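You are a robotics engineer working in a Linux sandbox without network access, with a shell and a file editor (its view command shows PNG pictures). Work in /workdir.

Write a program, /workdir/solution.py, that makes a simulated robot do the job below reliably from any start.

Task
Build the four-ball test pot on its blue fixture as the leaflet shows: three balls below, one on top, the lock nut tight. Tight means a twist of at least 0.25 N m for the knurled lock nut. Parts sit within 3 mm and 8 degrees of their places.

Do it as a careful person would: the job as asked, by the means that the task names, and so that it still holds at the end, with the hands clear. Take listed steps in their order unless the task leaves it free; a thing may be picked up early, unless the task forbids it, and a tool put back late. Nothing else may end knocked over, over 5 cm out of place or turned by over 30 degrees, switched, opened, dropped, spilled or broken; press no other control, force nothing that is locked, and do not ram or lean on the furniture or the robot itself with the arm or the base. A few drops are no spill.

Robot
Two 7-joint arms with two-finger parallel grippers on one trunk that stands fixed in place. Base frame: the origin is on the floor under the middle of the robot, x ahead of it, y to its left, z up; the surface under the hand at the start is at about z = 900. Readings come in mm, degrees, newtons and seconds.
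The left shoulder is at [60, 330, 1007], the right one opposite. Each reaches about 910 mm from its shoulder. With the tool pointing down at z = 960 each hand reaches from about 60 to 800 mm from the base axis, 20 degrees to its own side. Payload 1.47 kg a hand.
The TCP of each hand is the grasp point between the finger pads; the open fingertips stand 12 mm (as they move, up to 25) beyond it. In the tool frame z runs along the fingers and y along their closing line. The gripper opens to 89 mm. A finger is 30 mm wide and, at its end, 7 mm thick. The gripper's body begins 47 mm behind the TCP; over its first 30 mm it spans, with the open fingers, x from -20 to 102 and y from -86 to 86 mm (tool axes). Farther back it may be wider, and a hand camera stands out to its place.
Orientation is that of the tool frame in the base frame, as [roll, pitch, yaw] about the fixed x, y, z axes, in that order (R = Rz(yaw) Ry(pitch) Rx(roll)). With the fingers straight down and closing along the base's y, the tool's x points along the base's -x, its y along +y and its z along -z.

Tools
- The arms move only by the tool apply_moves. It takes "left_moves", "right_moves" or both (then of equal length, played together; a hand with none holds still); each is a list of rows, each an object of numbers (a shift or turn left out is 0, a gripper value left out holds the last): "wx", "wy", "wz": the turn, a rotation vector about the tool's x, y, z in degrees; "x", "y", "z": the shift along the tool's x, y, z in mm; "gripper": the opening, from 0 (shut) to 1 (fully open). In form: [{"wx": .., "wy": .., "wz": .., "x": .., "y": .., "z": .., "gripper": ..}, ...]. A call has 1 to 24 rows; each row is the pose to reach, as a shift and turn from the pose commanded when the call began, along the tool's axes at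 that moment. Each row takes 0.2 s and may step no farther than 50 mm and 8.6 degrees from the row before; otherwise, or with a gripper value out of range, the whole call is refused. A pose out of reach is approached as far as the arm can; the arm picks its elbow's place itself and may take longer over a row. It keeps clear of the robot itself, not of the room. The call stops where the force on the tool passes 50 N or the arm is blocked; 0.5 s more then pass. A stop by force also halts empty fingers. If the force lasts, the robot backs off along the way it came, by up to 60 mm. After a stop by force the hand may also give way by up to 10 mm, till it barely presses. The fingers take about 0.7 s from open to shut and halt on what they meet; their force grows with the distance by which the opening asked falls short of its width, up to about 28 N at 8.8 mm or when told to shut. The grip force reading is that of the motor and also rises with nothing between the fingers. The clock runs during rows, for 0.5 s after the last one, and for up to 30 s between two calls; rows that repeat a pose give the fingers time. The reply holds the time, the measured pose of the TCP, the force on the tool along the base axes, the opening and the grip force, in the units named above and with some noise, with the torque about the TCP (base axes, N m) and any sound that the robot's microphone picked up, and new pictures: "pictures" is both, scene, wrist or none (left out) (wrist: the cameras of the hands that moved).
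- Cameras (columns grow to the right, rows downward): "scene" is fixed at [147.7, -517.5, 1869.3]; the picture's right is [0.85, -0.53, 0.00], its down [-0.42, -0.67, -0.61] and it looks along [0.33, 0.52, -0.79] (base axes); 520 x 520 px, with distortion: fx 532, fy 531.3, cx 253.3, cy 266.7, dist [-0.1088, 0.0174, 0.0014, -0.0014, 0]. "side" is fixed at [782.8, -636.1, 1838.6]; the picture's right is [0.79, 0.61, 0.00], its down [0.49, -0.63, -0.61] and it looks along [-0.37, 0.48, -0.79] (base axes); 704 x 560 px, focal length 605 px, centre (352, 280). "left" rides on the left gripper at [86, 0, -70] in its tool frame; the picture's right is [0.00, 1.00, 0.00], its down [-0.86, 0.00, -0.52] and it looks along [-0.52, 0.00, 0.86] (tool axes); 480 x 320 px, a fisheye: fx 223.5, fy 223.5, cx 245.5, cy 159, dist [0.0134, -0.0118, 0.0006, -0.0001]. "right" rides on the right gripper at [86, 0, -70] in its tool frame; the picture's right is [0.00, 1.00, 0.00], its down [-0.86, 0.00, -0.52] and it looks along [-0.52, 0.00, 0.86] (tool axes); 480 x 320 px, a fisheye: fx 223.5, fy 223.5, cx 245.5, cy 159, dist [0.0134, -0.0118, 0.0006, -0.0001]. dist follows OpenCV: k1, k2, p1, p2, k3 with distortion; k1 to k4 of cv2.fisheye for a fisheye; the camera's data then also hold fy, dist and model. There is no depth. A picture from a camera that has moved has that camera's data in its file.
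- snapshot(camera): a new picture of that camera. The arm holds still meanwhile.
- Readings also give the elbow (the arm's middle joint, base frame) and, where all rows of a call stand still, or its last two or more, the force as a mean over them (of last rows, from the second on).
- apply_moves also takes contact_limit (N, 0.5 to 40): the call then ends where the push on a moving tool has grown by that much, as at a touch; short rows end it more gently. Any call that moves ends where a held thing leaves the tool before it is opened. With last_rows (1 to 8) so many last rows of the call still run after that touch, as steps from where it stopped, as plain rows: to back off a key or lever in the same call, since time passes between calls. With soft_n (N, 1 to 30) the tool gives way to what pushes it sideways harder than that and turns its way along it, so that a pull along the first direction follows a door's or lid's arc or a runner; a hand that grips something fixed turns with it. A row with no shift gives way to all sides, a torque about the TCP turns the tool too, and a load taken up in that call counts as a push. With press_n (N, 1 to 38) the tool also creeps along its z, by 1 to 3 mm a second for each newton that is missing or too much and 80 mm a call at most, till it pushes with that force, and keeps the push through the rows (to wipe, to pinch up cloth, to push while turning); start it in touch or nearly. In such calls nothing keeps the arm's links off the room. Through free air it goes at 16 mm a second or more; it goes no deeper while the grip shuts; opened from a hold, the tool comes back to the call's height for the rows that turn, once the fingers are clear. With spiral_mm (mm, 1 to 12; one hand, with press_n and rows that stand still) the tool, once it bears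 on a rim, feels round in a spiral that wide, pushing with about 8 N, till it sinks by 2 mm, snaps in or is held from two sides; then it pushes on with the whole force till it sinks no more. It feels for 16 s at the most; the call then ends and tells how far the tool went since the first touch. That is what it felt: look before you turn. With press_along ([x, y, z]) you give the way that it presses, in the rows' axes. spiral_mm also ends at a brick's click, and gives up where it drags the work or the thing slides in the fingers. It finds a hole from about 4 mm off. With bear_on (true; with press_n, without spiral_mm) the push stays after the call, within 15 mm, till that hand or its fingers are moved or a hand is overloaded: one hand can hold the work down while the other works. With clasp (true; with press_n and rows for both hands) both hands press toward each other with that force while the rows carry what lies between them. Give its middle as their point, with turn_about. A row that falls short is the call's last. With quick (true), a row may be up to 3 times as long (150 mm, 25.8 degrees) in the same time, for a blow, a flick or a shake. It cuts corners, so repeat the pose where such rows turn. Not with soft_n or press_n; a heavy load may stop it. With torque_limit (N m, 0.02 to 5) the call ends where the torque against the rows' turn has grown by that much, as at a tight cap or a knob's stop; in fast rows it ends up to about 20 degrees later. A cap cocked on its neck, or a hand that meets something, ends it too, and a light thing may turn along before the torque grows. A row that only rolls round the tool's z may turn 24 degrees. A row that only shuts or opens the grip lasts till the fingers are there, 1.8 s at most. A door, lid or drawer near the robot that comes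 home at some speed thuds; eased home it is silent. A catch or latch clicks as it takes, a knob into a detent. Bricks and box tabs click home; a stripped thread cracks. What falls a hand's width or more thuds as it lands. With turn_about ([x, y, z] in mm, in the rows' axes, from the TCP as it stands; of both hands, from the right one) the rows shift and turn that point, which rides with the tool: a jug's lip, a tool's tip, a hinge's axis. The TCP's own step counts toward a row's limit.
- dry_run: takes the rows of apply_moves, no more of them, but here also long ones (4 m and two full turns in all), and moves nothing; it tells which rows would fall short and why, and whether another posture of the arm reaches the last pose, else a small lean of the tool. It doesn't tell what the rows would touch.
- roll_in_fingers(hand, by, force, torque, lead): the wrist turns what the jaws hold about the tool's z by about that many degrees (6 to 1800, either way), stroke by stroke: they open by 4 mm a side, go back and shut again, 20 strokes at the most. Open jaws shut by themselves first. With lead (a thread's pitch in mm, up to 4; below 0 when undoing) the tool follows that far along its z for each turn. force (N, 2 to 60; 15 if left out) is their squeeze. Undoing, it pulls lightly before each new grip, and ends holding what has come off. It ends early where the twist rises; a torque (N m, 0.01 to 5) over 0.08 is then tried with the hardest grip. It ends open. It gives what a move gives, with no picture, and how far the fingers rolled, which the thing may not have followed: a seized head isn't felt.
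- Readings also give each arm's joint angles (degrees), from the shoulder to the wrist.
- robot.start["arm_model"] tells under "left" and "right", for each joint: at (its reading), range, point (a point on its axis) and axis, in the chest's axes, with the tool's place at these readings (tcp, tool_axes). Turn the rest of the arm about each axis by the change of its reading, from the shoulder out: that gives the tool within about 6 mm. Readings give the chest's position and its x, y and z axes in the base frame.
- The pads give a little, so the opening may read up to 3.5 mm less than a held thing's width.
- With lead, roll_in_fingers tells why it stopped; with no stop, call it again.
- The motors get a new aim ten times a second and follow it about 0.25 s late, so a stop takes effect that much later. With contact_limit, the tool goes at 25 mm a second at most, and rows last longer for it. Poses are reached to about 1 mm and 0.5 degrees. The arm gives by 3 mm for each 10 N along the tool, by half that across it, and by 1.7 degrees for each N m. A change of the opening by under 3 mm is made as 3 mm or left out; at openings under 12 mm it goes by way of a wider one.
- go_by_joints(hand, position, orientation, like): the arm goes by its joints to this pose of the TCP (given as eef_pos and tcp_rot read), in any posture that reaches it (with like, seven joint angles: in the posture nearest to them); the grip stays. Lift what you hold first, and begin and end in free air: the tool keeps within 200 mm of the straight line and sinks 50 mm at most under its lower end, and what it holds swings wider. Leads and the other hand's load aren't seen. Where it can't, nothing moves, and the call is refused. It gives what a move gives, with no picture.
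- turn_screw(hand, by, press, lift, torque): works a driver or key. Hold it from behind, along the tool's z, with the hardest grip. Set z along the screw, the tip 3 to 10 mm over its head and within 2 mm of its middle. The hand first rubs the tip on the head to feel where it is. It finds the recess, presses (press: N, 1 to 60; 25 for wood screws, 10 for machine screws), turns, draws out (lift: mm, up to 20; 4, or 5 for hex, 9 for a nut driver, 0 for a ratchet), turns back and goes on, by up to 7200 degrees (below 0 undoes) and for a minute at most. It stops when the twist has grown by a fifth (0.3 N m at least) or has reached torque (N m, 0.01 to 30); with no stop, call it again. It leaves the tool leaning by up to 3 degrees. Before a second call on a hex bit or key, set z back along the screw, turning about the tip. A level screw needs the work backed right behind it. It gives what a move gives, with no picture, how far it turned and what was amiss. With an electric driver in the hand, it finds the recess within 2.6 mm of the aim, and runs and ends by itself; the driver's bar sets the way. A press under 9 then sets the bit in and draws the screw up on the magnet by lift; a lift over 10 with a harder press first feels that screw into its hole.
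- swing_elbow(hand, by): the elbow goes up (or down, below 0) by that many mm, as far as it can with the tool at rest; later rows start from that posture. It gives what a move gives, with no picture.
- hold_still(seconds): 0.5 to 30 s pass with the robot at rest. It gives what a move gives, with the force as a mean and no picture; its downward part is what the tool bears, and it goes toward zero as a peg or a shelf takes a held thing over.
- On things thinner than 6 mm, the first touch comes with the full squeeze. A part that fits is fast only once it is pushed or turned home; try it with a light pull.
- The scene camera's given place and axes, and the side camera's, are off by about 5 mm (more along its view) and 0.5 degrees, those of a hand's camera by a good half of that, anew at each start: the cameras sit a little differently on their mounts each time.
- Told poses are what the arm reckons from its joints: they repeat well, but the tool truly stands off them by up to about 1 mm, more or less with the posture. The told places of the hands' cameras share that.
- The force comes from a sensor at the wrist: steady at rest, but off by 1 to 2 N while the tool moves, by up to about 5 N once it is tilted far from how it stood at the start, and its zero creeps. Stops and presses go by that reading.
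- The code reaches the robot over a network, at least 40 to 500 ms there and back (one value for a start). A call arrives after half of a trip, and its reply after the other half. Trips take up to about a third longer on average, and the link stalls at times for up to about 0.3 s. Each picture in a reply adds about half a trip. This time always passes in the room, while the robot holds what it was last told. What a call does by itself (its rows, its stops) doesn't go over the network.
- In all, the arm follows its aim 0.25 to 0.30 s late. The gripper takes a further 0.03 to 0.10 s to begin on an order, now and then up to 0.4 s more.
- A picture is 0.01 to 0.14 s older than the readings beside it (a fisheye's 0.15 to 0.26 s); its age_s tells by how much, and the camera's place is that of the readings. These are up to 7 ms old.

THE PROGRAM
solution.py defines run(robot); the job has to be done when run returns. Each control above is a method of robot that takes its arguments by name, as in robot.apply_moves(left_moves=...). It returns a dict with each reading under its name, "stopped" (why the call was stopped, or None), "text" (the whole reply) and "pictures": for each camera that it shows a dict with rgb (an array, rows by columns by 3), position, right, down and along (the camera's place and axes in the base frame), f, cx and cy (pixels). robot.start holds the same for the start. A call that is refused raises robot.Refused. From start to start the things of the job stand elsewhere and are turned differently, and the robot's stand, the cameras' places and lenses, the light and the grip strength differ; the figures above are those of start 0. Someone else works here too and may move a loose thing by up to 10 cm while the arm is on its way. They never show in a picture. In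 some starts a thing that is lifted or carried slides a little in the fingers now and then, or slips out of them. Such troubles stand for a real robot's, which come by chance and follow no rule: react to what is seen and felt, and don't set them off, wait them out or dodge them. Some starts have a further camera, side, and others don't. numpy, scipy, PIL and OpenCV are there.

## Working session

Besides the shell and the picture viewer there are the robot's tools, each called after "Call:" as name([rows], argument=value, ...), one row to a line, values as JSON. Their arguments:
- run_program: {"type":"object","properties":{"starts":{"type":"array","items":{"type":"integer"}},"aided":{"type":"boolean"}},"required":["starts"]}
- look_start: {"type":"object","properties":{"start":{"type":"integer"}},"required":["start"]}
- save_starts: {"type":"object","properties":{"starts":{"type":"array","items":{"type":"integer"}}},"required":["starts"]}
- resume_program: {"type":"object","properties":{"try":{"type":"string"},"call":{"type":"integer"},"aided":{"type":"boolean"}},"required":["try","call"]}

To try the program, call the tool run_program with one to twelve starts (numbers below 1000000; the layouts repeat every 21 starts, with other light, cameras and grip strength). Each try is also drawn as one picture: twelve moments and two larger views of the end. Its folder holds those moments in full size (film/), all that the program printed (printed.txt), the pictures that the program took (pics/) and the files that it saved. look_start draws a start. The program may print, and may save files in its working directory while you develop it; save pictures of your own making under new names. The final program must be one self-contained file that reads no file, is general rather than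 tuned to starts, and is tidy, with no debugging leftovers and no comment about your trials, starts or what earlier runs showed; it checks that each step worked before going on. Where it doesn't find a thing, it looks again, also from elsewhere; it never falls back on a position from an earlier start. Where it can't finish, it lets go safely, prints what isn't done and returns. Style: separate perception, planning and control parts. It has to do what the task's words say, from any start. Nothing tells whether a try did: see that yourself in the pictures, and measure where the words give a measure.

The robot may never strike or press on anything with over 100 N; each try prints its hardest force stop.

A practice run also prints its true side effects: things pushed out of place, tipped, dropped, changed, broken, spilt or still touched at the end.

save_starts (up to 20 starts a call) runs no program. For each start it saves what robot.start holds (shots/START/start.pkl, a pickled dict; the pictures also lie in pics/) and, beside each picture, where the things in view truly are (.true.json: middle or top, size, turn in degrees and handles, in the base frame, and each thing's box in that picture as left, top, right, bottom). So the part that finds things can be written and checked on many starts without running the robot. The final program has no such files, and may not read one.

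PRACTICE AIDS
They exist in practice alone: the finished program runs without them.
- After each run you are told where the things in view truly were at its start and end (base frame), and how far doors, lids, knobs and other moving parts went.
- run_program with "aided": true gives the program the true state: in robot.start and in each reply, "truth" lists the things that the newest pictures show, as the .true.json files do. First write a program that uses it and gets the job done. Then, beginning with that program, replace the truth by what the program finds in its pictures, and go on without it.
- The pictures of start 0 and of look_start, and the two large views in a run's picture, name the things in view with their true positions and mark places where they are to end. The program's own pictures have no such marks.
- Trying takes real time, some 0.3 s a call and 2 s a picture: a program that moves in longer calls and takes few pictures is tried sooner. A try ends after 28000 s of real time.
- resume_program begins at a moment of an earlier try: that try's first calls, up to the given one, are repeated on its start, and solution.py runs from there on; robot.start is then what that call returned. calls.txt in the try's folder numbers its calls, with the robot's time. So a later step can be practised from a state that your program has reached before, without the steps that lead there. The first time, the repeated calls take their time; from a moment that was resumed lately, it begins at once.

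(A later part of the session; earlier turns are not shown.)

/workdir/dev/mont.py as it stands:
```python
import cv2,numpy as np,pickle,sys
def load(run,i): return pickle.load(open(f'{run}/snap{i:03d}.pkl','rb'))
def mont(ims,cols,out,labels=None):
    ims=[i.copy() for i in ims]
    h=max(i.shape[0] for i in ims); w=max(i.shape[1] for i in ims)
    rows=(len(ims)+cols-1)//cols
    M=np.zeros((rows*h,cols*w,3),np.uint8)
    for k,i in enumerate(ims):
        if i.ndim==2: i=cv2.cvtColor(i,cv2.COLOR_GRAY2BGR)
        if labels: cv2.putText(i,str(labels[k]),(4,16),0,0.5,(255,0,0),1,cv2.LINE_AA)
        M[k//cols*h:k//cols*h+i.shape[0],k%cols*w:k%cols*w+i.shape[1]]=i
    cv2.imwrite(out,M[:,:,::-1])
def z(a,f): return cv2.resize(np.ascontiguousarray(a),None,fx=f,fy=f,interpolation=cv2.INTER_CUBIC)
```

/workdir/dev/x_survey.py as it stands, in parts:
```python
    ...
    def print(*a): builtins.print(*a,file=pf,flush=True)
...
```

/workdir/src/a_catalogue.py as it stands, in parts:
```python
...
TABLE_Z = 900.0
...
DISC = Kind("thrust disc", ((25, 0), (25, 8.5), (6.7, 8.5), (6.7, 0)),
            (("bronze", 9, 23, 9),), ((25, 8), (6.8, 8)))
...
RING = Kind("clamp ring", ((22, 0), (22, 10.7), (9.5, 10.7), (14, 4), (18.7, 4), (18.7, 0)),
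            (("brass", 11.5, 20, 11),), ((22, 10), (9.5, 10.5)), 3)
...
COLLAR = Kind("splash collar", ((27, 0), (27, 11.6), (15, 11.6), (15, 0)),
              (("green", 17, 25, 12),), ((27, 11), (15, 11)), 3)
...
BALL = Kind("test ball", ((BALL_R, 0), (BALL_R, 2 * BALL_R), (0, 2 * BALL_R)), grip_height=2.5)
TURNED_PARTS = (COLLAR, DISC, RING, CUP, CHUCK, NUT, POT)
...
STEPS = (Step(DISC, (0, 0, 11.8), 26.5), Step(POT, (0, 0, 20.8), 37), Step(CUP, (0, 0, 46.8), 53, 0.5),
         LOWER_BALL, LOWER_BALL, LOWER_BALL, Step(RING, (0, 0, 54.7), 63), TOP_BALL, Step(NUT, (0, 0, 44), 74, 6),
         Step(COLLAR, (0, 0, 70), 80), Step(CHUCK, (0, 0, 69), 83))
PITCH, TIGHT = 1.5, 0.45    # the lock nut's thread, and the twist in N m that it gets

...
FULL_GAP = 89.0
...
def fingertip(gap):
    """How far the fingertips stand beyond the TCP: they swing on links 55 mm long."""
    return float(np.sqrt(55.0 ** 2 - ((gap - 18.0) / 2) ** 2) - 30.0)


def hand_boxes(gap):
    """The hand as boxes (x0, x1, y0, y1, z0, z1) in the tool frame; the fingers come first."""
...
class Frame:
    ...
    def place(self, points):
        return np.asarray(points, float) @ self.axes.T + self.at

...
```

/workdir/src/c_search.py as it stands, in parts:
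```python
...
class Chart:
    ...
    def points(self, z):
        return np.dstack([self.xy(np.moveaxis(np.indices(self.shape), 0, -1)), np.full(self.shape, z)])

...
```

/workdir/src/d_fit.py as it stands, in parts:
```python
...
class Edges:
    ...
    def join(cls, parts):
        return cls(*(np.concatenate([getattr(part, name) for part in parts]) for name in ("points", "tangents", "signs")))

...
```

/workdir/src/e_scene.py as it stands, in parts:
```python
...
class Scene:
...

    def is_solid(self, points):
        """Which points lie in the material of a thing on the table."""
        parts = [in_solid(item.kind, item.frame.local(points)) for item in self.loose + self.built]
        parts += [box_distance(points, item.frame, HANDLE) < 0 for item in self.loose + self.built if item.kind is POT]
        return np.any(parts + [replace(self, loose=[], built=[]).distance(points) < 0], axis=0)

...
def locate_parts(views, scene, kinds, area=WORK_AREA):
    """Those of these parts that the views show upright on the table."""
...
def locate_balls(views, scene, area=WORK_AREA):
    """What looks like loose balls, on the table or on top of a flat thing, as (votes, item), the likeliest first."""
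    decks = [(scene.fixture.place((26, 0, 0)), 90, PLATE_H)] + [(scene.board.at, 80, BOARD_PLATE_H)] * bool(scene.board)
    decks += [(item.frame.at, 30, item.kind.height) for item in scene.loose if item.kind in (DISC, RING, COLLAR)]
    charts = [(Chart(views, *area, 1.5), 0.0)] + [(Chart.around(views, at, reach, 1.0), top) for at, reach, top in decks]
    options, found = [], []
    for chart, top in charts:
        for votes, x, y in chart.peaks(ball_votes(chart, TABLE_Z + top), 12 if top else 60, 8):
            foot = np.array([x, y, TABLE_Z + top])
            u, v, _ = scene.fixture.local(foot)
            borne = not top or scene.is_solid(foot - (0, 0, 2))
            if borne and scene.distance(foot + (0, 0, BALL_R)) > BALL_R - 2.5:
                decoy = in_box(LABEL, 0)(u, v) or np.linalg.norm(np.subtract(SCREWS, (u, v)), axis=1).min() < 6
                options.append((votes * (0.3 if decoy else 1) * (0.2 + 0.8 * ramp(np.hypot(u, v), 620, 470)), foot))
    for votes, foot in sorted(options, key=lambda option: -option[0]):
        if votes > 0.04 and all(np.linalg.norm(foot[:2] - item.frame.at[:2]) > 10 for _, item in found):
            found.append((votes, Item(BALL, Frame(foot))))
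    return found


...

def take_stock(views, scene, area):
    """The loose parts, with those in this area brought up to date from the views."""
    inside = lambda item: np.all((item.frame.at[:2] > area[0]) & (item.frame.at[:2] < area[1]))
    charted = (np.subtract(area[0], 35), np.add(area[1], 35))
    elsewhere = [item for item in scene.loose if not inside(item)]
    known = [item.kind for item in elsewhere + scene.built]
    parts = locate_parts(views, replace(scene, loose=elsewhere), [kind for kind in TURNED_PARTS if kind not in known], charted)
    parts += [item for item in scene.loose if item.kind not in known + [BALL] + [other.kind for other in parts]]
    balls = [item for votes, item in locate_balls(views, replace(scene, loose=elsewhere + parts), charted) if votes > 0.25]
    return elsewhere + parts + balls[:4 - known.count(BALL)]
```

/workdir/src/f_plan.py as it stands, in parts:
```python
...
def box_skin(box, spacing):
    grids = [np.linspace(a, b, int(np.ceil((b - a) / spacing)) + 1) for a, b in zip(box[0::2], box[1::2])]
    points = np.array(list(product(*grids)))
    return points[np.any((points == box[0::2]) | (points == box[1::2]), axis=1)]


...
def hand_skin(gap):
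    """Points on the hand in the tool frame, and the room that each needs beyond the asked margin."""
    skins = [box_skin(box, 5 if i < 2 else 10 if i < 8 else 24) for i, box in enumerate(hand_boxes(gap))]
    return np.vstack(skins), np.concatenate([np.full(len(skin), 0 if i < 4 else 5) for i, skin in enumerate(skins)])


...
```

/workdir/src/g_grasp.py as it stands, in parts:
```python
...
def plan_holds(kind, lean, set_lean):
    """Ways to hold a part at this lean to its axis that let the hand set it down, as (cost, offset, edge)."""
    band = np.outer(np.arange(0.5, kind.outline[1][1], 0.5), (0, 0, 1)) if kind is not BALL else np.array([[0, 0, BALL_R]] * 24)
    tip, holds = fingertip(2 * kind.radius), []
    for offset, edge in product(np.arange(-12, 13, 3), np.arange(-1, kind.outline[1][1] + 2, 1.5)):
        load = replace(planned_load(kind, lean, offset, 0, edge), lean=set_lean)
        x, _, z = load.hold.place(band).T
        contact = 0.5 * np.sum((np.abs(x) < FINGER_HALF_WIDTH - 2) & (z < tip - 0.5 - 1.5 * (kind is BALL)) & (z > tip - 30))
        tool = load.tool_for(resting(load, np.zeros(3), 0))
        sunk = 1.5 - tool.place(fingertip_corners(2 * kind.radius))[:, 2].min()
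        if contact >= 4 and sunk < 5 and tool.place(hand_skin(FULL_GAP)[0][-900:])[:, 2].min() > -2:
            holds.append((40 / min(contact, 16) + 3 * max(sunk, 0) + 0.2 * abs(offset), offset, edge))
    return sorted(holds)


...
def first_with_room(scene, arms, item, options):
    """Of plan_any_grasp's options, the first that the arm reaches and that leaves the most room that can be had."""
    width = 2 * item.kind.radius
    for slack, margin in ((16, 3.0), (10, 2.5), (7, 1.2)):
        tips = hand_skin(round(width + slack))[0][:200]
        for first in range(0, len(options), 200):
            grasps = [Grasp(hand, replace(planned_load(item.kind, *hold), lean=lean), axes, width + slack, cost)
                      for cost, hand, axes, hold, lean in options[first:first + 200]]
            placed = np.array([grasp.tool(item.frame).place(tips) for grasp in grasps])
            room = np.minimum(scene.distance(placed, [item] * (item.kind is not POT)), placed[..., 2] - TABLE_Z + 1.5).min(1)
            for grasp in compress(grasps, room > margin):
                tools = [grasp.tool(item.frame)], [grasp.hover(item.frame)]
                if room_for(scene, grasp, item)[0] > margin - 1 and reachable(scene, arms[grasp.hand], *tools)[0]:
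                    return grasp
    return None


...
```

```bash
cd /workdir && cat src/h_control.py src/i_job.py
```

```text
# ======================================================================================
# Control
# ======================================================================================

class Arm:
    """One arm with its gripper and camera; the only place where the robot is called."""

    def __init__(self, robot, hand):
        self.robot, self.hand = robot, hand
        self.kinematics = Kinematics(robot.start, hand)
        self.mount = np.zeros(6)
        self.load = None
        self.aim = None
        self._read(robot.start)

    def _read(self, reply):
        """Keeps the readings.  Rows count from the pose last asked, which the measured one only scatters round."""
        reading = lambda name: reply[f"{self.hand}_{name}"]
        measured = Rotation.from_euler("xyz", reading("tcp_rot"), degrees=True)
        self.tool = Frame(np.array(reading("eef_pos"), float), measured.as_matrix())
        aim = self.aim or self.tool
        near = not reply["stopped"] and np.linalg.norm(aim.at - self.tool.at) < 2
        aligned = (measured.inv() * Rotation.from_matrix(aim.axes)).magnitude() < np.radians(0.8)
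        self.aim = Frame((aim.at + self.tool.at) / 2 if near else self.tool.at, aim.axes if aligned else self.tool.axes)
        self.gap, self.joints = reading("finger_gap"), np.array(reading("joint angles"))
        self.force, self.moment = np.array(reading("wrist_force")), np.array(reading("moment"))
        return reply

    def _call(self, name, **arguments):
        try:
            return self._read(getattr(self.robot, name)(**arguments))
        except self.robot.Refused as refusal:
            raise Trouble(f"{name} was refused: {refusal}") from None

    def _rows(self, rows, **options):
        return self._call("apply_moves", **{f"{self.hand}_moves": rows}, **options)

    def follow(self, tools, **options):
        """Goes through these tool frames; tells whether something stopped the hand."""
        while tools:
            aim, rows = self.aim, []
            for tool in tools[:20]:
                turn = Rotation.from_matrix(aim.axes.T @ tool.axes).as_rotvec(degrees=True)
                rows.append(dict(zip(("x", "y", "z", "wx", "wy", "wz"), map(float, (*aim.local(tool.at), *turn)))))
            self.aim, tools = tools[len(rows) - 1], tools[len(rows):]
            stopped = self._rows(rows, **options)["stopped"]
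            if self.load:
                self.check_grip()
            if stopped:
                return True
        return False

    def line(self, goal, pace=40.0):
        """A straight move through free air."""
        for _ in range(3):
            if self.follow(self.kinematics.between(self.aim, goal, pace)):
                raise Trouble("the hand was stopped on its way", self.tool.at)
            if np.linalg.norm(self.tool.at - goal.at) < 3.5:
                return
        raise Trouble("the hand fell short")

    def feel(self, goal, limit=3.0, pace=3.0):
        """A slow straight move that ends at a touch; tells whether it touched."""
        return self.follow(self.kinematics.between(self.aim, goal, pace), contact_limit=limit)

    def swing(self, goal, posture):
        """A move by the joints, which also brings the elbow back up."""
        orientation = Rotation.from_matrix(goal.axes).as_euler("xyz", degrees=True)
        self.aim = goal
        reply = self._call("go_by_joints", hand=self.hand, position=goal.at.tolist(), orientation=orientation.tolist(),
                           like=posture.tolist())
        if reply["stopped"]:
            raise Trouble("the hand was stopped on its way", self.tool.at)

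    def travel(self, scene, goal):
        for tool, posture in plan_route(scene, self.kinematics, self.aim, self.joints, goal, self.gap, self.load):
            if posture is None:
                self.line(tool, 30.0 if self.load else 45.0)
            else:
                self.swing(tool, posture)

    def set_gap(self, gap):
        self._rows([{"gripper": float(np.clip(gap / FULL_GAP, 0, 1))}])

    def look(self):
        picture = self.robot.snapshot(camera=self.hand)["pictures"][self.hand]
        return View(picture, self.hand, self.tool, self.gap, self.mount)

    def rise(self, height):
        goal = plan_rise(self.kinematics, self.aim, height)
        if goal:
            self.line(goal)

    def grip(self, load):
        """Shuts the fingers on a part and checks by their gap that they have it."""
        width = 2 * load.kind.radius
        self.set_gap(width - 10 if width > 25 else 0)
        if not -4.5 < self.gap - width < 2.5:
            self.set_gap(width + 12)
            raise Trouble(f"the fingers did not get the {load.kind.name}", self.tool.at)
        self.load = load

    def check_grip(self):
        if self.gap < 2 * self.load.kind.radius - 5:
            kind = self.load.kind
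            self.release()
            raise Trouble(f"the {kind.name} has slipped from the fingers", self.tool.at)

    def release(self):
        kind, self.load = self.load.kind, None
        self.set_gap(2 * kind.radius + (8 if kind is BALL else 12))

    def press(self, force, spiral=None):
        """Pushes straight down; with spiral, feels round that far for the way in."""
        options = {"spiral_mm": spiral} if spiral else {}
        self._rows([{}] * 5, press_n=force, press_along=(-self.aim.axes[2]).tolist(), **options)
        self.check_grip()

    def roll(self, turn, **options):
        """Turns what is between the fingers, clockwise from above; tells how far, and whether the twist was reached."""
        reply = self._call("roll_in_fingers", hand=self.hand, by=float(turn), **options)
        return reply["fingers rolled"], "torque" in (reply["stopped"] or "")


# ======================================================================================
# The job
# ======================================================================================

SIDE = {"left": 1, "right": -1}
MOST_TROUBLES = 24


class Workshop:
    """The two arms and what they know of the table: looking for things, taking them and setting them down."""

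    def __init__(self, robot):
        self.arms = {hand: Arm(robot, hand) for hand in HANDS}
        self.kinematics = {hand: arm.kinematics for hand, arm in self.arms.items()}
        self.arm = self.arms[HANDS[0]]      # the one at work
        self.parked = set()
        self.scene = Scene()
        self.fixtures = {}                  # the fixture's frame as each arm reckons it
        self.sweeps = 0
        self.first_views = [View(picture, hand, self.arms[hand].tool, self.arms[hand].gap, self.arms[hand].mount)
                            for hand, picture in robot.start["pictures"].items() if hand in HANDS]

    # ---- hands ----

    def park(self, hand):
        if hand not in self.parked:
            self.arms[hand].travel(self.scene, hand_frame((300, 450 * SIDE[hand], 1150), 0))
            self.parked.add(hand)

    def call_up(self, hand):
        """The arm, with the other one out of its way."""
        for other in HANDS:
            if other != hand:
                self.park(other)
        self.parked.discard(hand)
        self.arm = self.arms[hand]
        return self.arm

    def arms_for(self, at):
        """The arms, the handier for this place first."""
        return sorted(self.arms.values(), key=lambda arm: np.linalg.norm(at - arm.kinematics.shoulder) - 90 * (arm is self.arm))

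    # ---- looking ----

    def look_at(self, hand, target, azimuth, distance, floor, strict=1.0):
        """A view of the target as a list, empty if the arm can't get one."""
        tool = plan_view(self.scene, self.kinematics[hand], np.asarray(target, float), azimuth, distance, floor, strict)
        if not tool:
            return []
        arm = self.call_up(hand)
        arm.travel(self.scene, tool)
        return [arm.look()]

    def sweep(self):
        """Views of the whole table, each time from other places."""
        views, self.first_views = self.first_views, []
        aside, azimuth = 50 * min(self.sweeps, 1) * toward(130 * self.sweeps), (0, 40, -40)[self.sweeps % 3]
        self.sweeps += 1
        for hand in HANDS:
            arm = self.call_up(hand)
            arm.travel(self.scene, hand_frame((520, 120 * SIDE[hand], 1200), 0, 58))
            arm.set_gap(FULL_GAP)
            views.append(arm.look())
            if not self.scene.built:
                score, leaflet = search_leaflet(views)
                self.scene.leaflet = leaflet if score > 0.45 else self.scene.leaflet
            for x, y in ((380, 90), (380, 330), (580, 330), (780, 330), (780, 90), (580, 90)):
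                views += self.look_at(hand, aside + (x, y * SIDE[hand], TABLE_Z), azimuth, 250, TABLE_Z + 140)
        return views

    def survey(self):
        """Finds the fixture, sets the cameras right by it, and finds the parts."""
        scene, views = self.scene, self.sweep()
        score, fixture = search_fixture(views)
        if score < 0.3:
            raise Trouble("the blue fixture was not found")
        scene.fixture, middle, fixtures = fixture, fixture.place((26, 0, PLATE_H)), {}
        for hand in reversed(HANDS):
            for turn in (-110, 0, 110):
                views += self.look_at(hand, middle, self.kinematics[hand].outward(middle) + turn * SIDE[hand], 170, TABLE_Z + 90)
            self.arms[hand].mount[:], fixtures[hand] = calibrate(views_of([view for view in views if view.hand == hand], middle, 7), fixture)
        scene.fixture, self.fixtures = fixtures[self.arms_for(middle)[0].hand], fixtures
        score, board = search_board(views)
        scene.board = board if score > 0.4 else None
        scene.loose = take_stock(views, scene, WORK_AREA)

    def look_around(self, at, reach=140):
        """Looks over the table round this place and puts right what is known of it."""
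        if self.arm.tool.at[2] < TABLE_Z + 120:
            self.arm.rise(55)
        arm, views = self.arms_for(at)[0], []
        outward = arm.kinematics.outward(at)
        self.call_up(arm.hand).set_gap(FULL_GAP)
        for shift in np.vstack([np.zeros(3), 0.6 * reach * toward(outward + np.array([45, 135, 225, 315]))]):
            views += self.look_at(arm.hand, (*(at + shift)[:2], TABLE_Z), outward, 220, TABLE_Z + 120, 0.3)
        self.scene.loose = take_stock(views, self.scene, (at[:2] - reach, at[:2] + reach))

    def look_at_stack(self):
        top = self.scene.fixture.place((0, 0, STEPS[len(self.scene.built) - 1].entry))
        for arm in self.arms_for(top):
            azimuth = hand_angles(arm.tool)[0] if arm.tool.distance(self.scene.fixture) < 100 else arm.kinematics.outward(top)
            for view in self.look_at(arm.hand, top, azimuth, 130, top[2] + 50, 0.5):
                return view
        raise Trouble("no camera gets a view of the fixture")

    # ---- handling ----

    def pick(self, item, grasp):
        """Takes a loose part, after a close look at it."""
        self.scene.failures.append(grasp.tool(item.frame))
        arm = self.call_up(grasp.hand)
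        arm.travel(self.scene, grasp.hover(item.frame))
        arm.set_gap(grasp.gap)
        frame = relocate(arm.look(), item, 8)
        self.scene.loose.remove(item)
        if not frame:
            raise Trouble(f"the {item.kind.name} is not where it was", item.frame.at)
        if arm.feel(grasp.tool(frame)):
            raise Trouble(f"the fingers met something on their way to the {item.kind.name}", frame.at)
        arm.grip(grasp.load)
        self.scene.failures.pop()
        arm.line(arm.aim.raised(20), 10)
        return arm

    def put_down(self, arm, step=None):
        """Sets the load on a free piece of table, from which it can get to the step's seat."""
        frame = plan_spot(self.scene, self.kinematics, arm.hand, arm.load, arm.tool.carry(arm.load.hold).at, step)
        tool, item = arm.load.tool_for(frame), Item(arm.load.kind, frame)
        arm.travel(self.scene, tool.raised(20))
        arm.feel(tool.raised(-4))
        arm.release()
        self.scene.loose.append(item)
        arm.rise(headroom(item.kind))

    def move_aside(self, item, step):
        grasp = plan_any_grasp(self.scene, self.kinematics, item)
        if not grasp:
            raise Trouble(f"no hand can take the {item.kind.name}", item.frame.at)
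        self.put_down(self.pick(item, grasp), step)

    def touch(self, height):
        """By how much the top of the stack stands above this height over the table, felt with shut fingertips."""
        for arm in self.arms_for(self.scene.fixture.at):
            at = self.fixtures[arm.hand].place((0, 0, height))
            tool = plan_touch(self.scene, arm.kinematics, at, arm.kinematics.outward(at))
            if tool:
                self.call_up(arm.hand).set_gap(0)
                arm.travel(self.scene, tool.raised(15))
                arm.feel(tool.raised(-5), 4)
                above = arm.tool.at[2] - tool.at[2]
                arm.line(tool.raised(15))
                return above
        raise Trouble("no hand reaches the fixture")

    def straddle(self, item):
        """Brings open, upright fingers round a part on the fixture."""
        for arm in self.arms_for(item.frame.at):
            at = self.fixtures[arm.hand].place((0, 0, item.frame.at[2] - self.scene.fixture.at[2]))
            tools = plan_turning(self.scene, arm.kinematics, Item(item.kind, Frame(at)))
            if tools:
                self.call_up(arm.hand).travel(self.scene, tools[0])
                arm.set_gap(2 * item.kind.radius + 12)
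                if arm.feel(tools[1]) and arm.tool.at[2] > tools[1].at[2] + 3:
                    raise Trouble(f"the fingers met something on their way round the {item.kind.name}", at)
                return arm, tools[0]
        raise Trouble(f"no hand can turn the {item.kind.name}")


class Job(Workshop):
    """Goes through the leaflet's steps and checks each one."""

    def __init__(self, robot):
        super().__init__(robot)
        self.checked = 0        # how many of the built parts have been found to sit right
        self.doubts = []        # places that need a new look
        self.bedded = []        # frames of the balls last seen in the cup
        self.turned = 0.0       # how far the lock nut has been screwed on

    def step_for(self, kind):
        return next((step for step in STEPS[len(self.scene.built):] if step.kind is kind), None)

    def seat(self, arm, step):
        """Brings the part in the fingers to its seat and lets go."""
        fixture = self.fixtures[arm.hand]
        frame = seat_setting(self.scene, arm.kinematics, arm.load, step, fixture)
        if not frame:
            raise Trouble(f"the hand can't bring the {step.kind.name} to its seat")
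        arm.travel(self.scene, arm.load.tool_for(frame).raised(step.approach))
        if step.kind is not BALL:
            arm.load = refit_load(arm.look(), arm.load)
        goal = arm.load.tool_for(frame)
        arm.feel(goal if step.kind is BALL else goal.raised(-3))
        for spiral in () if step.kind is BALL else (None, 3):
            if arm.tool.at[2] > goal.at[2] + 2:
                arm.press(8, spiral)
        if arm.tool.at[2] > goal.at[2] + (6 if step.kind is BALL else 2.5):
            arm.line(goal.raised(step.approach), 10)
            raise Trouble(f"the {step.kind.name} does not go home")
        arm.release()
        self.scene.built.append(Item(step.kind, frame.raised(-step.drop)))
        arm.rise(headroom(step.kind))

    def check_lower_balls(self):
        """Counts the balls in the cup; once there are three, beds them and turns them to their places."""
        for _ in range(4):
            view = self.look_at_stack()
            fixture = self.fixtures[view.hand]
            self.bedded = locate_bedded(view, fixture)
            if len(self.bedded) != 3:
                return len(self.bedded) == len(self.scene.built) - STEPS.index(LOWER_BALL)
            if self.touch(TRIO_Z + BALL.height) > 2.5:
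                return False
            error = trio_error(fixture, locate_bedded(self.look_at_stack(), fixture))
            if abs(error) < 10:
                break
            arm, above = self.straddle(next(item for item in self.scene.built if item.kind is CUP))
            arm.roll(error, force=10)
            arm.line(above)
        return True

    def tighten(self):
        """Screws the lock nut down till it takes the full twist without turning."""
        arm, above = self.straddle(Item(NUT, self.scene.built[-1].frame.raised(max(6 - self.turned * PITCH / 360, 2))))
        for _ in range(6):
            turned, tight = arm.roll(720, force=30, torque=TIGHT, lead=PITCH)
            self.turned += turned
            if tight and turned < 45:
                break
        arm.line(above)
        return tight and self.turned > 1100

    def check(self):
        """Finishes and checks the last step; takes it back if its part is not in its place."""
        built = self.scene.built
        step = STEPS[len(built) - 1]
        if step is LOWER_BALL:
            good = self.check_lower_balls()
        elif step is TOP_BALL:
            good = abs(self.touch(step.seat[2] + BALL.height)) < 3
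        else:
            good = (step.kind is not NUT or self.tighten()) and is_seated(self.look_at_stack(), built[-1], built[:-1])
        if not good:
            built.pop()
            raise Trouble(f"the {step.kind.name} is not in its place", self.scene.fixture.at)
        self.checked = len(built)

    def fetch(self, step):
        """Takes the step's part to its seat, or as far toward it as one grasp can."""
        items = [item for item in self.scene.loose if item.kind is step.kind]
        if not items:
            self.scene.loose = take_stock(self.sweep(), self.scene, WORK_AREA)
            if all(item.kind is not step.kind for item in self.scene.loose):
                raise Trouble(f"the {step.kind.name} was not found")
            return
        if step is LOWER_BALL:
            step = plan_ball_seat(self.scene.fixture, self.bedded)
        options = [(plan_direct(self.scene, self.kinematics, item, step), item) for item in items]
        grasp, item = min(options, key=lambda option: option[0].cost if option[0] else np.inf)
        if grasp:
            self.seat(self.pick(item, grasp), step)
        else:
            self.move_aside(item, step)

    def advance(self):
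        """Does whatever is due next."""
        scene = self.scene
        perched = [item for item in scene.loose if item.frame.at[2] > TABLE_Z + 3]
        if not self.fixtures:
            self.survey()
        elif self.arm.load:
            self.put_down(self.arm, self.step_for(self.arm.load.kind))
        elif self.doubts:
            self.look_around(self.doubts.pop())
        elif perched:
            self.move_aside(perched[0], self.step_for(perched[0].kind))
        elif self.checked < len(scene.built):
            self.check()
        else:
            self.fetch(STEPS[len(scene.built)])

    def build(self):
        troubles = 0
        while self.checked < len(STEPS) and troubles < MOST_TROUBLES:
            try:
                self.advance()
            except Trouble as trouble:
                print(f"Trouble: {trouble}.")
                troubles += 1
                if trouble.at is not None and self.fixtures:
                    self.doubts.append(trouble.at)
                    if np.linalg.norm((trouble.at - self.scene.fixture.at)[:2]) < 80:
                        self.checked = max(len(self.scene.built) - 1, 0)

    def finish(self):
        """Lets go of any load, clears the hands away and reports."""
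        for action in (lambda: self.arm.load and self.put_down(self.arm), lambda: self.park(self.arm.hand)):
            try:
                action()
            except Trouble as trouble:
                print(f"Trouble: {trouble}.")
        undone = [step.kind.name for step in STEPS[self.checked:]]
        print("Not done: " + ", ".join(undone) + "." if undone else "The test pot is built and its lock nut is tight.")


def run(robot):
    job = Job(robot)
    try:
        job.build()
    finally:
        job.finish()
```

```bash
cd /workdir && for f in dev/x_job.py dev/x_drop.py dev/state.py dev/spy.py dev/rec.py dev/t_fall.py dev/use.sh dev/lg.sh dev/lib.py dev/t_plan.py; do echo "=== $f"; cat $f; done; ls runs | tail -30; ls dev
```

```text
=== dev/x_job.py
exec(open('/workdir/dev/spy.py').read())
import state,json,os
def run(robot):
    robot=Rec(robot); note=_spy(robot); G=globals()
    job=robot.job=Job(robot)
    adv=Job.advance; seen=set()
    def adv2(s):
        state.dump(s,G,f'state{robot.calls}.pkl'); note('ADV built',len(s.scene.built),'checked',s.checked,'call',robot.calls); return adv(s)
    Job.advance=adv2
    la=Job.look_around
    def la2(s,at,*a):
        n=robot.n; robot.seen={}; la(s,at,*a)
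        note('AROUND',at,'snaps',n,robot.n,'|',' '.join(f"{k[0].split()[-1]}{t['centre']}T{t['tilt']}".replace(' ','') for k,t in robot.seen.items() if k[0] in _TN.values() and np.hypot(*(t['centre']-at)[:2])<190))
    Job.look_around=la2
    if os.path.exists('/workdir/dev/hook.py'): exec(open('/workdir/dev/hook.py').read(),{**G,'G':G,'job':job,'robot':robot,'note':note})
    if robot.start['clock']>1:
        r,i=open('/workdir/dev/resume.txt').read().split(); state.restore(job,G,f'/workdir/runs/{r}/state{i}.pkl')
    try: job.build()
    except SystemExit: print('exit'); return
    except Exception: traceback.print_exc(file=sys.stdout)
    state.dump(job,G,'state_end.pkl')
    job.finish(); print('clock',robot.last['clock'])
=== dev/x_drop.py
exec(open('/workdir/dev/spy.py').read())
import state,json,os
def run(robot):
    robot=Rec(robot); note=_spy(robot); G=globals()
    job=robot.job=Job(robot); job.survey(); sc=job.scene
    rng=np.random.default_rng(int(abs(sc.fixture.at[0]*1000))%100000); cases=[]
    for kind in (POT,NUT,CHUCK,CUP,RING,DISC,COLLAR):
        try:
            item=[i for i in sc.loose if i.kind is kind]
            if not item: continue
            item=item[0]; turn=rng.choice([0,20,45,80] if kind in (POT,NUT,CHUCK) else [0,30,60,80,80]); lean=max(turn-35,0)
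            gs=[g for h,k in job.kinematics.items() for g in plan_grasps(sc,h,k,item,lean)[:1]]
            g=min(gs,key=lambda g:g.cost) if gs else plan_any_grasp(sc,job.kinematics,item)
            arm=job.pick(item,g)
            P=np.array([(x,y,900.) for x in range(380,600,10) for y in range(-300,301,10)]); room=replace(sc,fixture=None).distance(P+(0,0,5)); fd=box_distance(P+(0,0,5),sc.fixture,(*PLATE,0,12))
            edge=kind in (DISC,COLLAR,RING) and rng.random()<.6
            sco=np.minimum(room,90)-(3*np.abs(fd-4) if edge else 2*np.maximum(80-fd,0))+rng.random(len(P))*15-0.1*np.linalg.norm(P-arm.kinematics.shoulder,axis=1)
            at=P[np.argmax(sco)]; l0=hand_angles(arm.aim)[1]
            t=hand_frame(at+(0,0,rng.uniform(95,130)),arm.kinematics.outward(at)+rng.uniform(-30,30),l0-turn)
            arm.rise(70); arm.line(t)
            w=2*kind.radius; arm.load=None; a=rng.uniform(0,6.28); v=rng.choice([0,25])
            arm._rows([dict(x=v*k*np.cos(a)*.5,y=v*k*np.sin(a),**({'gripper':(w+8)/89} if k==1 else {})) for k in (1,2)]); arm.aim=arm.tool
            robot.hold_still(seconds=2); arm.rise(40)
            n=robot.n; robot.seen={}; keep=list(sc.loose); state.dump(job,G,f'state{robot.calls}.pkl'); c=robot.calls
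            job.look_around(arm.tool.at)
            ts=[t for k,t in robot.seen.items() if k[0]==_TN[kind.name]]
            cases.append(dict(kind=kind.name,snaps=(n,robot.n),call=c,at=at,truth=ts[-1] if ts else None)); pickle.dump(cases,open('cases.pkl','wb'))
            print(kind.name,'turn',turn,'edge',edge,'call',c,'->',ts and ((np.array(ts[-1]['centre'])-at).round(),ts[-1]['tilt']),'found' if any(i.kind is kind for i in sc.loose) else '')
            if ts and not any(i.kind is kind for i in sc.loose):
                t=ts[-1]; sc.loose.append(Item(kind,Frame(np.array([*t['centre'][:2],900.]))))
        except Trouble as t:
            print('trouble',t); job.arm.load=None
            try: job.arm.set_gap(89); job.arm.rise(60)
            except Trouble: pass
=== dev/state.py
# saving / restoring the job's state for resume_program (development only)
import pickle,numpy as np
def dump(job,G,name):
    fr=lambda f: None if f is None else (f.at,f.axes)
    it=lambda i:(i.kind.name,fr(i.frame))
    s=job.scene
    pickle.dump(dict(mounts={h:a.mount for h,a in job.arms.items()},axes={h:a.aim.axes for h,a in job.arms.items()},
        loads={h:a.load and (a.load.kind.name,fr(a.load.hold)) for h,a in job.arms.items()},
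        fixtures={h:fr(f) for h,f in job.fixtures.items()},parked=job.parked,fixture=fr(s.fixture),leaflet=fr(s.leaflet),board=fr(s.board),
        checked=job.checked,doubts=job.doubts,bedded=[fr(f) for f in job.bedded],turned=job.turned,hand=job.arm.hand,sweeps=job.sweeps,
        loose=[it(i) for i in s.loose],built=[it(i) for i in s.built]),open(name,'wb'))
def restore(job,G,name):
    d=pickle.load(open(name,'rb')); F=G['Frame']; K={k.name:k for k in G['TURNED_PARTS']+(G['BALL'],)}
    fr=lambda f: None if f is None else F(*f)
    it=lambda i:G['Item'](K[i[0]],fr(i[1]))
    for h,a in job.arms.items():
        a.mount[:]=d['mounts'][h]; a.aim=F(a.tool.at,d['axes'][h])
        if d['loads'][h]: a.load=G['Load'](K[d['loads'][h][0]],fr(d['loads'][h][1]))
    job.fixtures={h:fr(f) for h,f in d['fixtures'].items()}; job.parked=d['parked']
    s=job.scene; s.fixture,s.leaflet,s.board=fr(d['fixture']),fr(d['leaflet']),fr(d['board'])
    s.loose=[it(i) for i in d['loose']]; s.built=[it(i) for i in d['built']]
    job.checked,job.doubts,job.turned,job.sweeps=d['checked'],d['doubts'],d['turned'],d['sweeps']; job.bedded=[fr(f) for f in d['bedded']]; job.arm=job.arms[d['hand']]
=== dev/spy.py
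from rec import Rec
import builtins,traceback,pickle
_TN={'thrust disc':'bronze thrust disc','ball pot':'steel ball pot','ball cup':'black ball cup','clamp ring':'brass clamp ring','lock nut':'knurled lock nut','splash collar':'green splash collar','ball chuck':'black ball chuck','test ball':'steel test ball'}
def _spy(robot):
    def note(*a): robot.log.write('    # '+' '.join(map(str,a))+'\n'); robot.log.flush()
    def truth(kind,at):
        ts=[t for t in (robot.last_truth or []) if t['name']==_TN[kind.name]]
        if not ts: return ''
        def foot(t): return np.array(t['centre'])-(0,0,round(kind.height)/2)-(32.5*toward(t['yaw']) if kind is POT else 0)
        t=min(ts,key=lambda t:np.linalg.norm(foot(t)-at)); return f"true-est {foot(t)-at} tilt {t['tilt']}"+(f" yaw {t['yaw']}" if kind is POT else '')
    G=globals()
    def wrapf(name,fmt):
        f=G[name]
        def g(*a,**k):
            r=f(*a,**k); note(name,fmt(a,r)); return r
        G[name]=g
    wrapf('relocate',lambda a,r:f"{a[1].kind.name} {a[1].frame.at} -> "+('None' if r is None else f"{r.at} yaw {r.yaw:.1f} "+truth(a[1].kind,r.at)))
    wrapf('refit_load',lambda a,r:f"{a[1].kind.name} {a[1].hold.at} -> "+('None' if r is None else f"{r.hold.at} tilt {a[0].tool.carry(r.hold).tilt:.1f} yaw {a[0].tool.carry(r.hold).yaw:.1f} "+truth(a[1].kind,a[0].tool.place(r.hold.at))))
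    wrapf('calibrate',lambda a,r:f"{a[0][0].hand} {r[0]} {r[1].at} {r[1].yaw:.2f}")
    wrapf('locate_parts',lambda a,r:' '.join(f"{i.kind.name.split()[-1]}{i.frame.at[:2].round()}" for i in r))
    wrapf('locate_balls',lambda a,r:' '.join(f"{v:.2f}{i.frame.at.round()}" for v,i in r[:6]))
    wrapf('trio_error',lambda a,r:f'{r:.0f}')
    wrapf('is_seated',lambda a,r:f'{a[1].kind.name} {r}')
    init=Trouble.__init__
    def tinit(s,*a): init(s,*a); note('TROUBLE',*a)
    Trouble.__init__=tinit
    look=Arm.look
    def look2(s):
        v=look(s); pickle.dump(s.mount,open(f'mount_{s.hand}.pkl','wb'))
        fx=getattr(robot,'job',None) and robot.job.scene.fixture
        if fx and robot.last_truth and robot.job.scene.built and s.load is None:
            o=[f"{t['name'].split()[-1]}{(np.array(t['centre'])-fx.at).round()}"+(f"T{t['tilt']}" if t['tilt'] else '') for t in robot.last_truth if np.hypot(*(np.array(t['centre'])-fx.at)[:2])<42 and t['name'] in _TN.values()]
            if np.hypot(*(s.tool.at-fx.at)[:2])<110 and s.tool.at[2]<1090: note('stack',' '.join(o))
        return v
    Arm.look=look2
    return note
=== dev/rec.py
# development recorder: wraps the robot, logs calls and keeps pictures with their readings
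import pickle,time
class Rec:
    def __init__(s,robot):
        s._r=robot; s.start=robot.start; s.Refused=robot.Refused; s.n=0; s.calls=0; s.truth=robot.start.get('truth'); s.log=open('log.txt','w'); s.tag=''; s.last=robot.start; s.last_truth=None; s.seen={}
        pickle.dump(robot.start,open('start.pkl','wb'))
    def __getattr__(s,name):
        f=getattr(s._r,name)
        def call(**kw):
            try: r=f(**kw)
            except s.Refused as e:
                s.log.write(f'REFUSED {name} {e}\n'); s.log.flush(); raise
            s.calls+=1; raw=r
            if name=='snapshot': r={**s.last,**r}
            else: s.last=r
            h=kw.get('hand') or kw.get('camera') or ('left' if 'left_moves' in kw else 'right')
            if h not in('left','right'): h='left'
            if r.get('truth'): s.truth=r['truth']
            if name=='snapshot':
                s.last_truth=raw.get('truth')
                for t in s.last_truth or []: s.seen[t['name'],tuple(round(c/4) for c in t['centre'])]=t
            opts={k:v for k,v in kw.items() if k not in('left_moves','right_moves','hand','camera','like','orientation','position')}
            rows=kw.get(h+'_moves'); note=''
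            if rows: note=f"{len(rows)}x"+str({k:round(v,2) for k,v in rows[-1].items() if abs(v)>.005 or k=='gripper'})
            if name=='snapshot':
                d=dict(r['pictures'][kw['camera']]); d.update(cam=kw['camera'],tcp=r[h+'_eef_pos'],rot=r[h+'_tcp_rot'],gap=r[h+'_finger_gap'],truth=r.get('truth'),tag=s.tag,joints=r[h+'_joint angles'])
                pickle.dump(d,open(f'snap{s.n:03d}.pkl','wb')); note=f'#{s.n}'; s.n+=1
            extra={k:v for k,v in r.items() if k not in('text','stopped','clock','truth','pictures') and not k.startswith(('left_','right_','chest')) and 'joints allow' not in k}
            if name=='snapshot': s.log.write(f"{s.calls} snap {h[0]} {note}\n"); s.log.flush(); return raw
            s.log.write(f"{s.calls} {r.get('clock')} {name[:5]} {h[0]} {note} {opts or ''} > {r.get(h+'_eef_pos')} {r.get(h+'_tcp_rot')} g{r.get(h+'_finger_gap')} gf{r.get(h+'_grip_force')} F{r.get(h+'_wrist_force')} M{r.get(h+'_moment')} {r.get('stopped') or ''} {extra or ''} q{[round(a) for a in r.get(h+'_joint angles',[])]}\n"); s.log.flush()
            return raw
        return call
=== dev/t_fall.py
from lib import *
import state
K={k.name:k for k in TURNED_PARTS}
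def getscene(f):
    d=pickle.load(open(f,'rb')); fr=lambda f:None if f is None else Frame(*f); KK={**K,BALL.name:BALL}
    return Scene(fr(d['fixture']),fr(d['leaflet']),fr(d['board']),[Item(KK[n],fr(f)) for n,f in d['loose']],[Item(KK[n],fr(f)) for n,f in d['built']])
def cases(pat):
    for r in sorted(glob.glob(f'runs/{pat}')):
        for c in pickle.load(open(r+'/cases.pkl','rb')):
            if c['truth']: yield r,c,[jobview(r,i)[0] for i in range(*c['snaps'])],getscene(f"{r}/state{c['call']}.pkl")
def draw(v,kind,f,at=None):
    im=zoom(np.pad(v.rgb.astype(np.uint8),((60,60),(60,60),(0,0))),2.5)
    for p in v.project(f.place(visible_edges(v,kind,f).points)): cv2.circle(im,tuple(((p+60.5)*2.5).astype(int)),1,(255,0,0),-1)
    u,w=((np.clip(v.project(f.place((0,0,kind.height/2)) if at is None else at),0,(479,319))+60)*2.5).astype(int); return im[w-110:w+110,u-110:u+110]
if __name__=='__main__':
    ims=[];lab=[]
    for r,c,V,sc in cases(sys.argv[1]):
        kind=K[c['kind']]; t=c['truth']; t0=time.time(); tc=np.array(t['centre'],float)
        if len(sys.argv)>2 and sys.argv[2] not in kind.name: continue
        sp=spot_fallen(V,sc,kind,(c['at'][:2]-190,c['at'][:2]+190)); o=[];best=None
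        for at in sp:
            near=views_of(V,at,3); s,f=fit_fallen(near,sc,kind,at); mid=f.place((0,0,kind.height/2))
            o.append(f"[d{np.linalg.norm((at-tc)[:2]):.0f} s{s:.2f} e{np.linalg.norm(mid-tc):.1f} T{f.tilt:.0f}]")
            if best is None or s>best[0]: best=(s,f,near)
        print(r[-2:],kind.name,'T',t['tilt'],' '.join(o),f'{time.time()-t0:.0f}s',flush=True)
        if best: ims.append(draw(best[2][0],kind,best[1])); lab.append(f"{r[-2:]} {t['tilt']} {best[1].tilt:.0f}")
    mont(ims,7,'v/b.png',lab)
=== dev/use.sh
#!/bin/bash
# use.sh FILE: development solution = src + FILE
cd /workdir; { cat src/*.py; echo "import sys,time; sys.path.insert(0,'/workdir/dev'); np.set_printoptions(suppress=True,linewidth=200,precision=2)"; cat "$1"; } > solution.py; python3 -m py_compile solution.py
=== dev/lg.sh
#!/bin/bash
# lg.sh RUN FROM TO : compact log
awk -v a=${2:-0} -v b=${3:-9999} '{ if ($1 ~ /^[0-9]+$/) n=$1; if (n>=a && n<=b) print }' runs/$1/log.txt | sed -E "s/ q\[.*//; s/'//g; s/, /,/g; s/ +/ /g; s/ M\[[^]]*\]//; s/\{[0-9a-z:, .-]*\}x//; s/appl[y_]* //" | grep -v '^[0-9]* snap' | cut -c1-${W:-230}
=== dev/lib.py
import sys,glob,pickle,time,json
sys.path.insert(0,'/workdir/dev')
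from mont import mont,load,z as zoom
import numpy as np
np.set_printoptions(suppress=True,linewidth=200,precision=2)
for _f in sorted(glob.glob('/workdir/src/*.py')): exec(compile(open(_f).read(),_f,'exec'))
def oldview(d,mount=None):
    return View(d,d['cam'],Frame(np.array(d['tcp']),Rotation.from_euler('xyz',d['rot'],degrees=True).as_matrix()),d['gap'],np.zeros(6) if mount is None else mount)
def runviews(r,mounts=None):
    mounts=mounts or {h:np.zeros(6) for h in HANDS}
    D=[pickle.load(open(f,'rb')) for f in sorted(glob.glob(r+'/snap*.pkl'))]
    return [oldview(d,mounts[d['cam']]) for d in D if d['cam'] in HANDS],D
import re,os
def calviews(r):
    f=r+'/notes.txt' if os.path.exists(r+'/notes.txt') else r+'/printed.txt'
    cal=[np.array(m.split(),float) for m in re.findall(r'cal \d+ \[(.*?)\]',open(f).read())]
    V,D=runviews(r,dict(zip(HANDS,cal)))
    th={}
    for d in D:
        for t in d['truth'] or []: th[(t['name'],tuple(np.round(t['centre'])))]=t
    return V,D,list(th.values())
def jobviews(r):
    r='/workdir/runs/'+r if not r.startswith(('runs','/')) else r
    M={h:(pickle.load(open(f'{r}/mount_{h}.pkl','rb')) if os.path.exists(f'{r}/mount_{h}.pkl') else np.zeros(6)) for h in HANDS}
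    return M,r
def jobview(r,i):
    M,r=jobviews(r); d=load(r,i); return oldview(d,M[d['cam']]),d
def snapmap(r):
    return {int(a):int(b) for a,b in re.findall(r'^(\d+) snap \w #(\d+)',open(jobviews(r)[1]+'/log.txt').read(),re.M)}
=== dev/t_plan.py
from lib import *
from t_parts import NAMES
def true_scene(s):
    th={}
    for f in glob.glob(f'shots/{s}/pics/*.true.json'):
        for t in json.load(open(f))['things']: th[(t['name'],tuple(t['centre']))]=t
    T=list(th.values()); sc=Scene(); b=[t for t in T if t['name']=='ball board'][0]
    sc.board=Frame.level(*b['centre'][:2],900,b['yaw'])
    pin={6:(590,70),17:(590,-30)}.get(s,(b['centre'][0]+100,b['centre'][1]+220)); sc.fixture=Frame.level(*pin,900,-90)
    L=[t for t in T if t['name']=='leaflet' and t['centre'][1]<500]
    if L: sc.leaflet=Frame.level(*(np.array(L[0]['centre'][:2])-96.5*toward(L[0]['yaw']+90)[:2]),900,L[0]['yaw'])
    for t in T:
        for k in TURNED_PARTS:
            if NAMES[k.name]==t['name']: sc.loose.append(Item(k,Frame.level(*(np.array(t['centre'][:2])-(32.5*toward(t['yaw'])[:2] if k is POT else 0)),900,t['yaw'])))
        if t['name']=='steel test ball': z=t['centre'][2]; sc.loose.append(Item(BALL,Frame.level(*t['centre'][:2],900 if z<910 else 909 if z<916 else 911.4)))
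    return sc
if __name__=='__main__':
  for s in map(int,sys.argv[1:]):
    sc=true_scene(s); st=pickle.load(open(f'shots/{s}/start.pkl','rb')); arms={h:Kinematics(st,h) for h in HANDS}; t0=time.time(); o=[]
    def fmt(g,it): az,l=hand_angles(g.tool(it.frame)); return f"{g.hand[0]}{l:.0f}c{g.cost:.0f}"
    def relay(it,step):
        g=plan_any_grasp(sc,arms,it)
        if not g: return 'NOGRASP'
        o=fmt(g,it); sc.loose.remove(it)
        try: f=plan_spot(sc,arms,g.hand,g.load,it.frame.at,step)
        except Trouble: return o+'NOSPOT'
        it.frame=f; sc.loose.append(it); return o+f">({f.at[0]:.0f},{f.at[1]:.0f})"
    for it in [i for i in sc.loose if i.frame.at[2]>903]: o.append('clear '+relay(it,STEPS[3]))
    for step in STEPS:
        its=[i for i in sc.loose if i.kind is step.kind]
        if not its: continue
        it=its[0]; g=plan_direct(sc,arms,it,step); m=''
        if not g: m=relay(it,step); g=plan_direct(sc,arms,it,step)
        o.append(step.kind.name.split()[-1][:3]+' '+m+(fmt(g,it) if g else 'NONE'))
        if it in sc.loose: sc.loose.remove(it)
        sc.built.append(Item(step.kind,Frame(sc.fixture.place(step.seat),sc.fixture.axes)))
    print(s,sc.leaflet is not None,'; '.join(o),round(time.time()-t0),flush=True)
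012_start1
012_start10
012_start12
012_start2
013_start12
014_start12
015_start2
016_start2
017_start14
017_start2
017_start3
017_start4
017_start6
017_start7
017_start8
017_start9
018_start2
019_start2
020_start42
020_start43
020_start44
020_start45
020_start46
020_start47
020_start48
020_start49
021_start50
021_start51
021_start52
021_start53
__pycache__
cam0.py
corrL0.npy
ds.py
fit0.py
kin0.py
leaf0.py
lg.sh
lib.py
meas0.py
mont.py
rec.py
resume.txt
spy.py
state.py
t_b.py
t_b0.py
t_ball.py
t_ball2.py
t_ball3.py
t_cal.py
t_chain.py
t_cup.py
t_fall.py
t_handle.py
t_hov.py
t_ih.py
t_loc.py
t_mem.py
t_parts.py
t_plan.py
t_post.py
t_pot.py
t_search.py
t_stack.py
t_tmp.py
use.sh
x_drop.py
x_hover.py
x_job.py
x_r.py
x_survey.py
xlib.py
```

```bash
cd /workdir && cp -r src src_bak1 && python3 - <<'EOF'
import re
def sub(f,a,b,n=1):
    s=open(f).read(); assert s.count(a)>=1,(f,a); open(f,'w').write(s.replace(a,b,n))
g='src/g_grasp.py'
sub(g,"""    tip, holds = fingertip(2 * kind.radius), []
""","""    tip, (points, extra), holds = fingertip(2 * kind.radius), hand_skin(FULL_GAP), []
""")
sub(g,"tool.place(hand_skin(FULL_GAP)[0][-900:])[:, 2].min() > -2","tool.place(points[extra > 0])[:, 2].min() > 4")
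sub(g,"tips = hand_skin(round(width + slack))[0][:200]","tips = np.vstack([box_skin(box, 5) for box in hand_boxes(width + slack)[:2]])")
e='src/e_scene.py'
s=open(e).read(); i=s.index('def take_stock')
s=s[:i]+'''def within(area, item):
    return np.all((item.frame.at[:2] > area[0]) & (item.frame.at[:2] < area[1]))


def widened(area):
    return np.subtract(area[0], 35), np.add(area[1], 35)


def stock_of_parts(views, scene, area):
    """The loose things, with the upright parts in this area brought up to date from the views."""
    kept = [item for item in scene.loose if item.kind is BALL or item.frame.tilt > UPRIGHT or not within(area, item)]
    kinds = [kind for kind in TURNED_PARTS if all(item.kind is not kind for item in kept + scene.built)]
    found = locate_parts(views, replace(scene, loose=kept), kinds, widened(area))
    unseen = [kind for kind in kinds if all(item.kind is not kind for item in found)]
    return kept + found + [item for item in scene.loose if item.kind in unseen]


def stock_of_balls(views, scene, area):
    """The loose things, with the balls in this area brought up to date from the views."""
    kept = replace(scene, loose=[item for item in scene.loose if item.kind is not BALL or not within(area, item)])
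    found = [item for votes, item in locate_balls(views, kept, widened(area)) if votes > 0.25]
    return kept.loose + found[:kept.missing(BALL)]
'''
open(e,'w').write(s)
sub(e,'''    def is_solid(self, points):
''','''    def missing(self, kind):
        """How many parts of this kind are at no known place."""
        return sum(step.kind is kind for step in STEPS) - sum(item.kind is kind for item in self.loose + self.built)

    def is_solid(self, points):
''')
sub(e,'''    decks += [(item.frame.at, 30, item.kind.height) for item in scene.loose if item.kind in (DISC, RING, COLLAR)]
''','''    decks += [(item.frame.at, 30, item.frame.at[2] + item.kind.height - TABLE_Z)
              for item in scene.loose + scene.built[-1:] if item.kind in (DISC, RING, COLLAR)]
''')
sub('src/a_catalogue.py','''PITCH, TIGHT = 1.5, 0.45 ''','''UPRIGHT = 6.0               # the most that a part may tilt and still count as standing
PITCH, TIGHT = 1.5, 0.45 ''')
EOF
cat > /tmp/far.py <<'EOF'
import sys; sys.path.insert(0,'/workdir/dev')
from lib import *
for s in range(21):
    th={}
    for f in glob.glob(f'shots/{s}/pics/*.true.json'):
        for t in json.load(open(f))['things']: th[(t['name'],tuple(t['centre']))]=t
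    T=list(th.values())
    print(s,' '.join(f"{t['name'].split()[-1][:4]}({t['centre'][0]:.0f},{t['centre'][1]:.0f})" for t in T if t['name']!='steel test ball'))
EOF
python3 /tmp/far.py
```

```text
0 disc(427,156) pot(562,274) cup(500,159) ring(662,-93) chuc(548,-223) coll(821,-130) nut(444,19) boar(490,-150)
1 disc(654,196) pot(537,213) cup(413,313) ring(750,39) chuc(670,-163) coll(430,-19) nut(662,114) boar(490,-200)
2 disc(413,27) pot(611,223) cup(690,32) ring(709,-52) chuc(590,-269) coll(386,-153) nut(529,-449) boar(490,-300)
3 disc(667,-5) pot(589,203) cup(528,52) ring(474,-128) chuc(515,-456) coll(699,-87) nut(394,-216) boar(490,-300)
4 disc(496,-51) pot(725,135) cup(581,21) ring(798,-178) chuc(426,-246) coll(687,-353) nut(496,-177) boar(590,-300)
5 disc(529,210) pot(710,63) cup(544,124) ring(643,-314) chuc(695,-181) coll(866,-266) nut(476,-104) boar(540,-250)
6 disc(421,-9) pot(552,271) cup(475,189) ring(635,-110) chuc(595,159) coll(754,-181) nut(703,48) boar(527,-116)
7 disc(686,245) pot(452,327) cup(332,49) ring(472,13) chuc(644,-161) coll(818,-187) nut(673,129) boar(490,-150)
8 disc(264,190) pot(571,442) cup(682,176) ring(621,-219) chuc(393,-73) coll(786,-85) nut(652,-102) boar(490,-100)
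9 disc(689,257) pot(662,396) cup(482,247) ring(561,-119) chuc(500,135) coll(776,-149) nut(613,-231) boar(490,-50)
10 disc(541,118) pot(593,280) cup(693,-5) ring(668,164) chuc(747,-184) coll(388,62) nut(667,-149) boar(490,-200)
11 disc(665,4) pot(619,484) cup(629,268) ring(434,246) chuc(491,85) coll(766,0) nut(846,-17) boar(490,-50)
12 disc(494,33) pot(547,265) cup(646,356) ring(553,-243) chuc(703,76) coll(582,-63) nut(728,-80) boar(490,-100)
13 disc(510,86) pot(671,151) cup(489,-45) ring(700,-307) chuc(599,-434) coll(826,-217) nut(407,-101) boar(540,-250)
14 disc(560,235) pot(641,131) cup(409,-1) ring(477,-181) chuc(661,-289) coll(728,-90) nut(499,-47) boar(540,-250)
15 disc(488,253) pot(681,252) cup(572,183) ring(319,-50) chuc(649,-112) coll(820,-158) nut(694,107) boar(490,-150)
16 disc(681,-205) pot(466,-26) cup(426,219) ring(561,-316) chuc(382,-261) coll(649,-372) nut(754,-422) boar(490,-300)
17 disc(583,-229) pot(686,-32) cup(475,-39) ring(411,-381) chuc(663,-163) coll(619,-327) nut(756,-401) boar(385,-195)
18 disc(706,68) pot(646,203) cup(514,-9) ring(450,-201) chuc(591,-404) coll(519,-89) nut(402,-93) boar(540,-250)
19 disc(541,172) pot(732,54) cup(512,281) ring(471,-110) chuc(629,142) coll(701,-208) nut(414,-224) boar(540,-250)
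20 disc(540,34) pot(540,270) cup(614,156) ring(698,-145) chuc(696,96) coll(755,-267) nut(522,-287) boar(540,-150)
```

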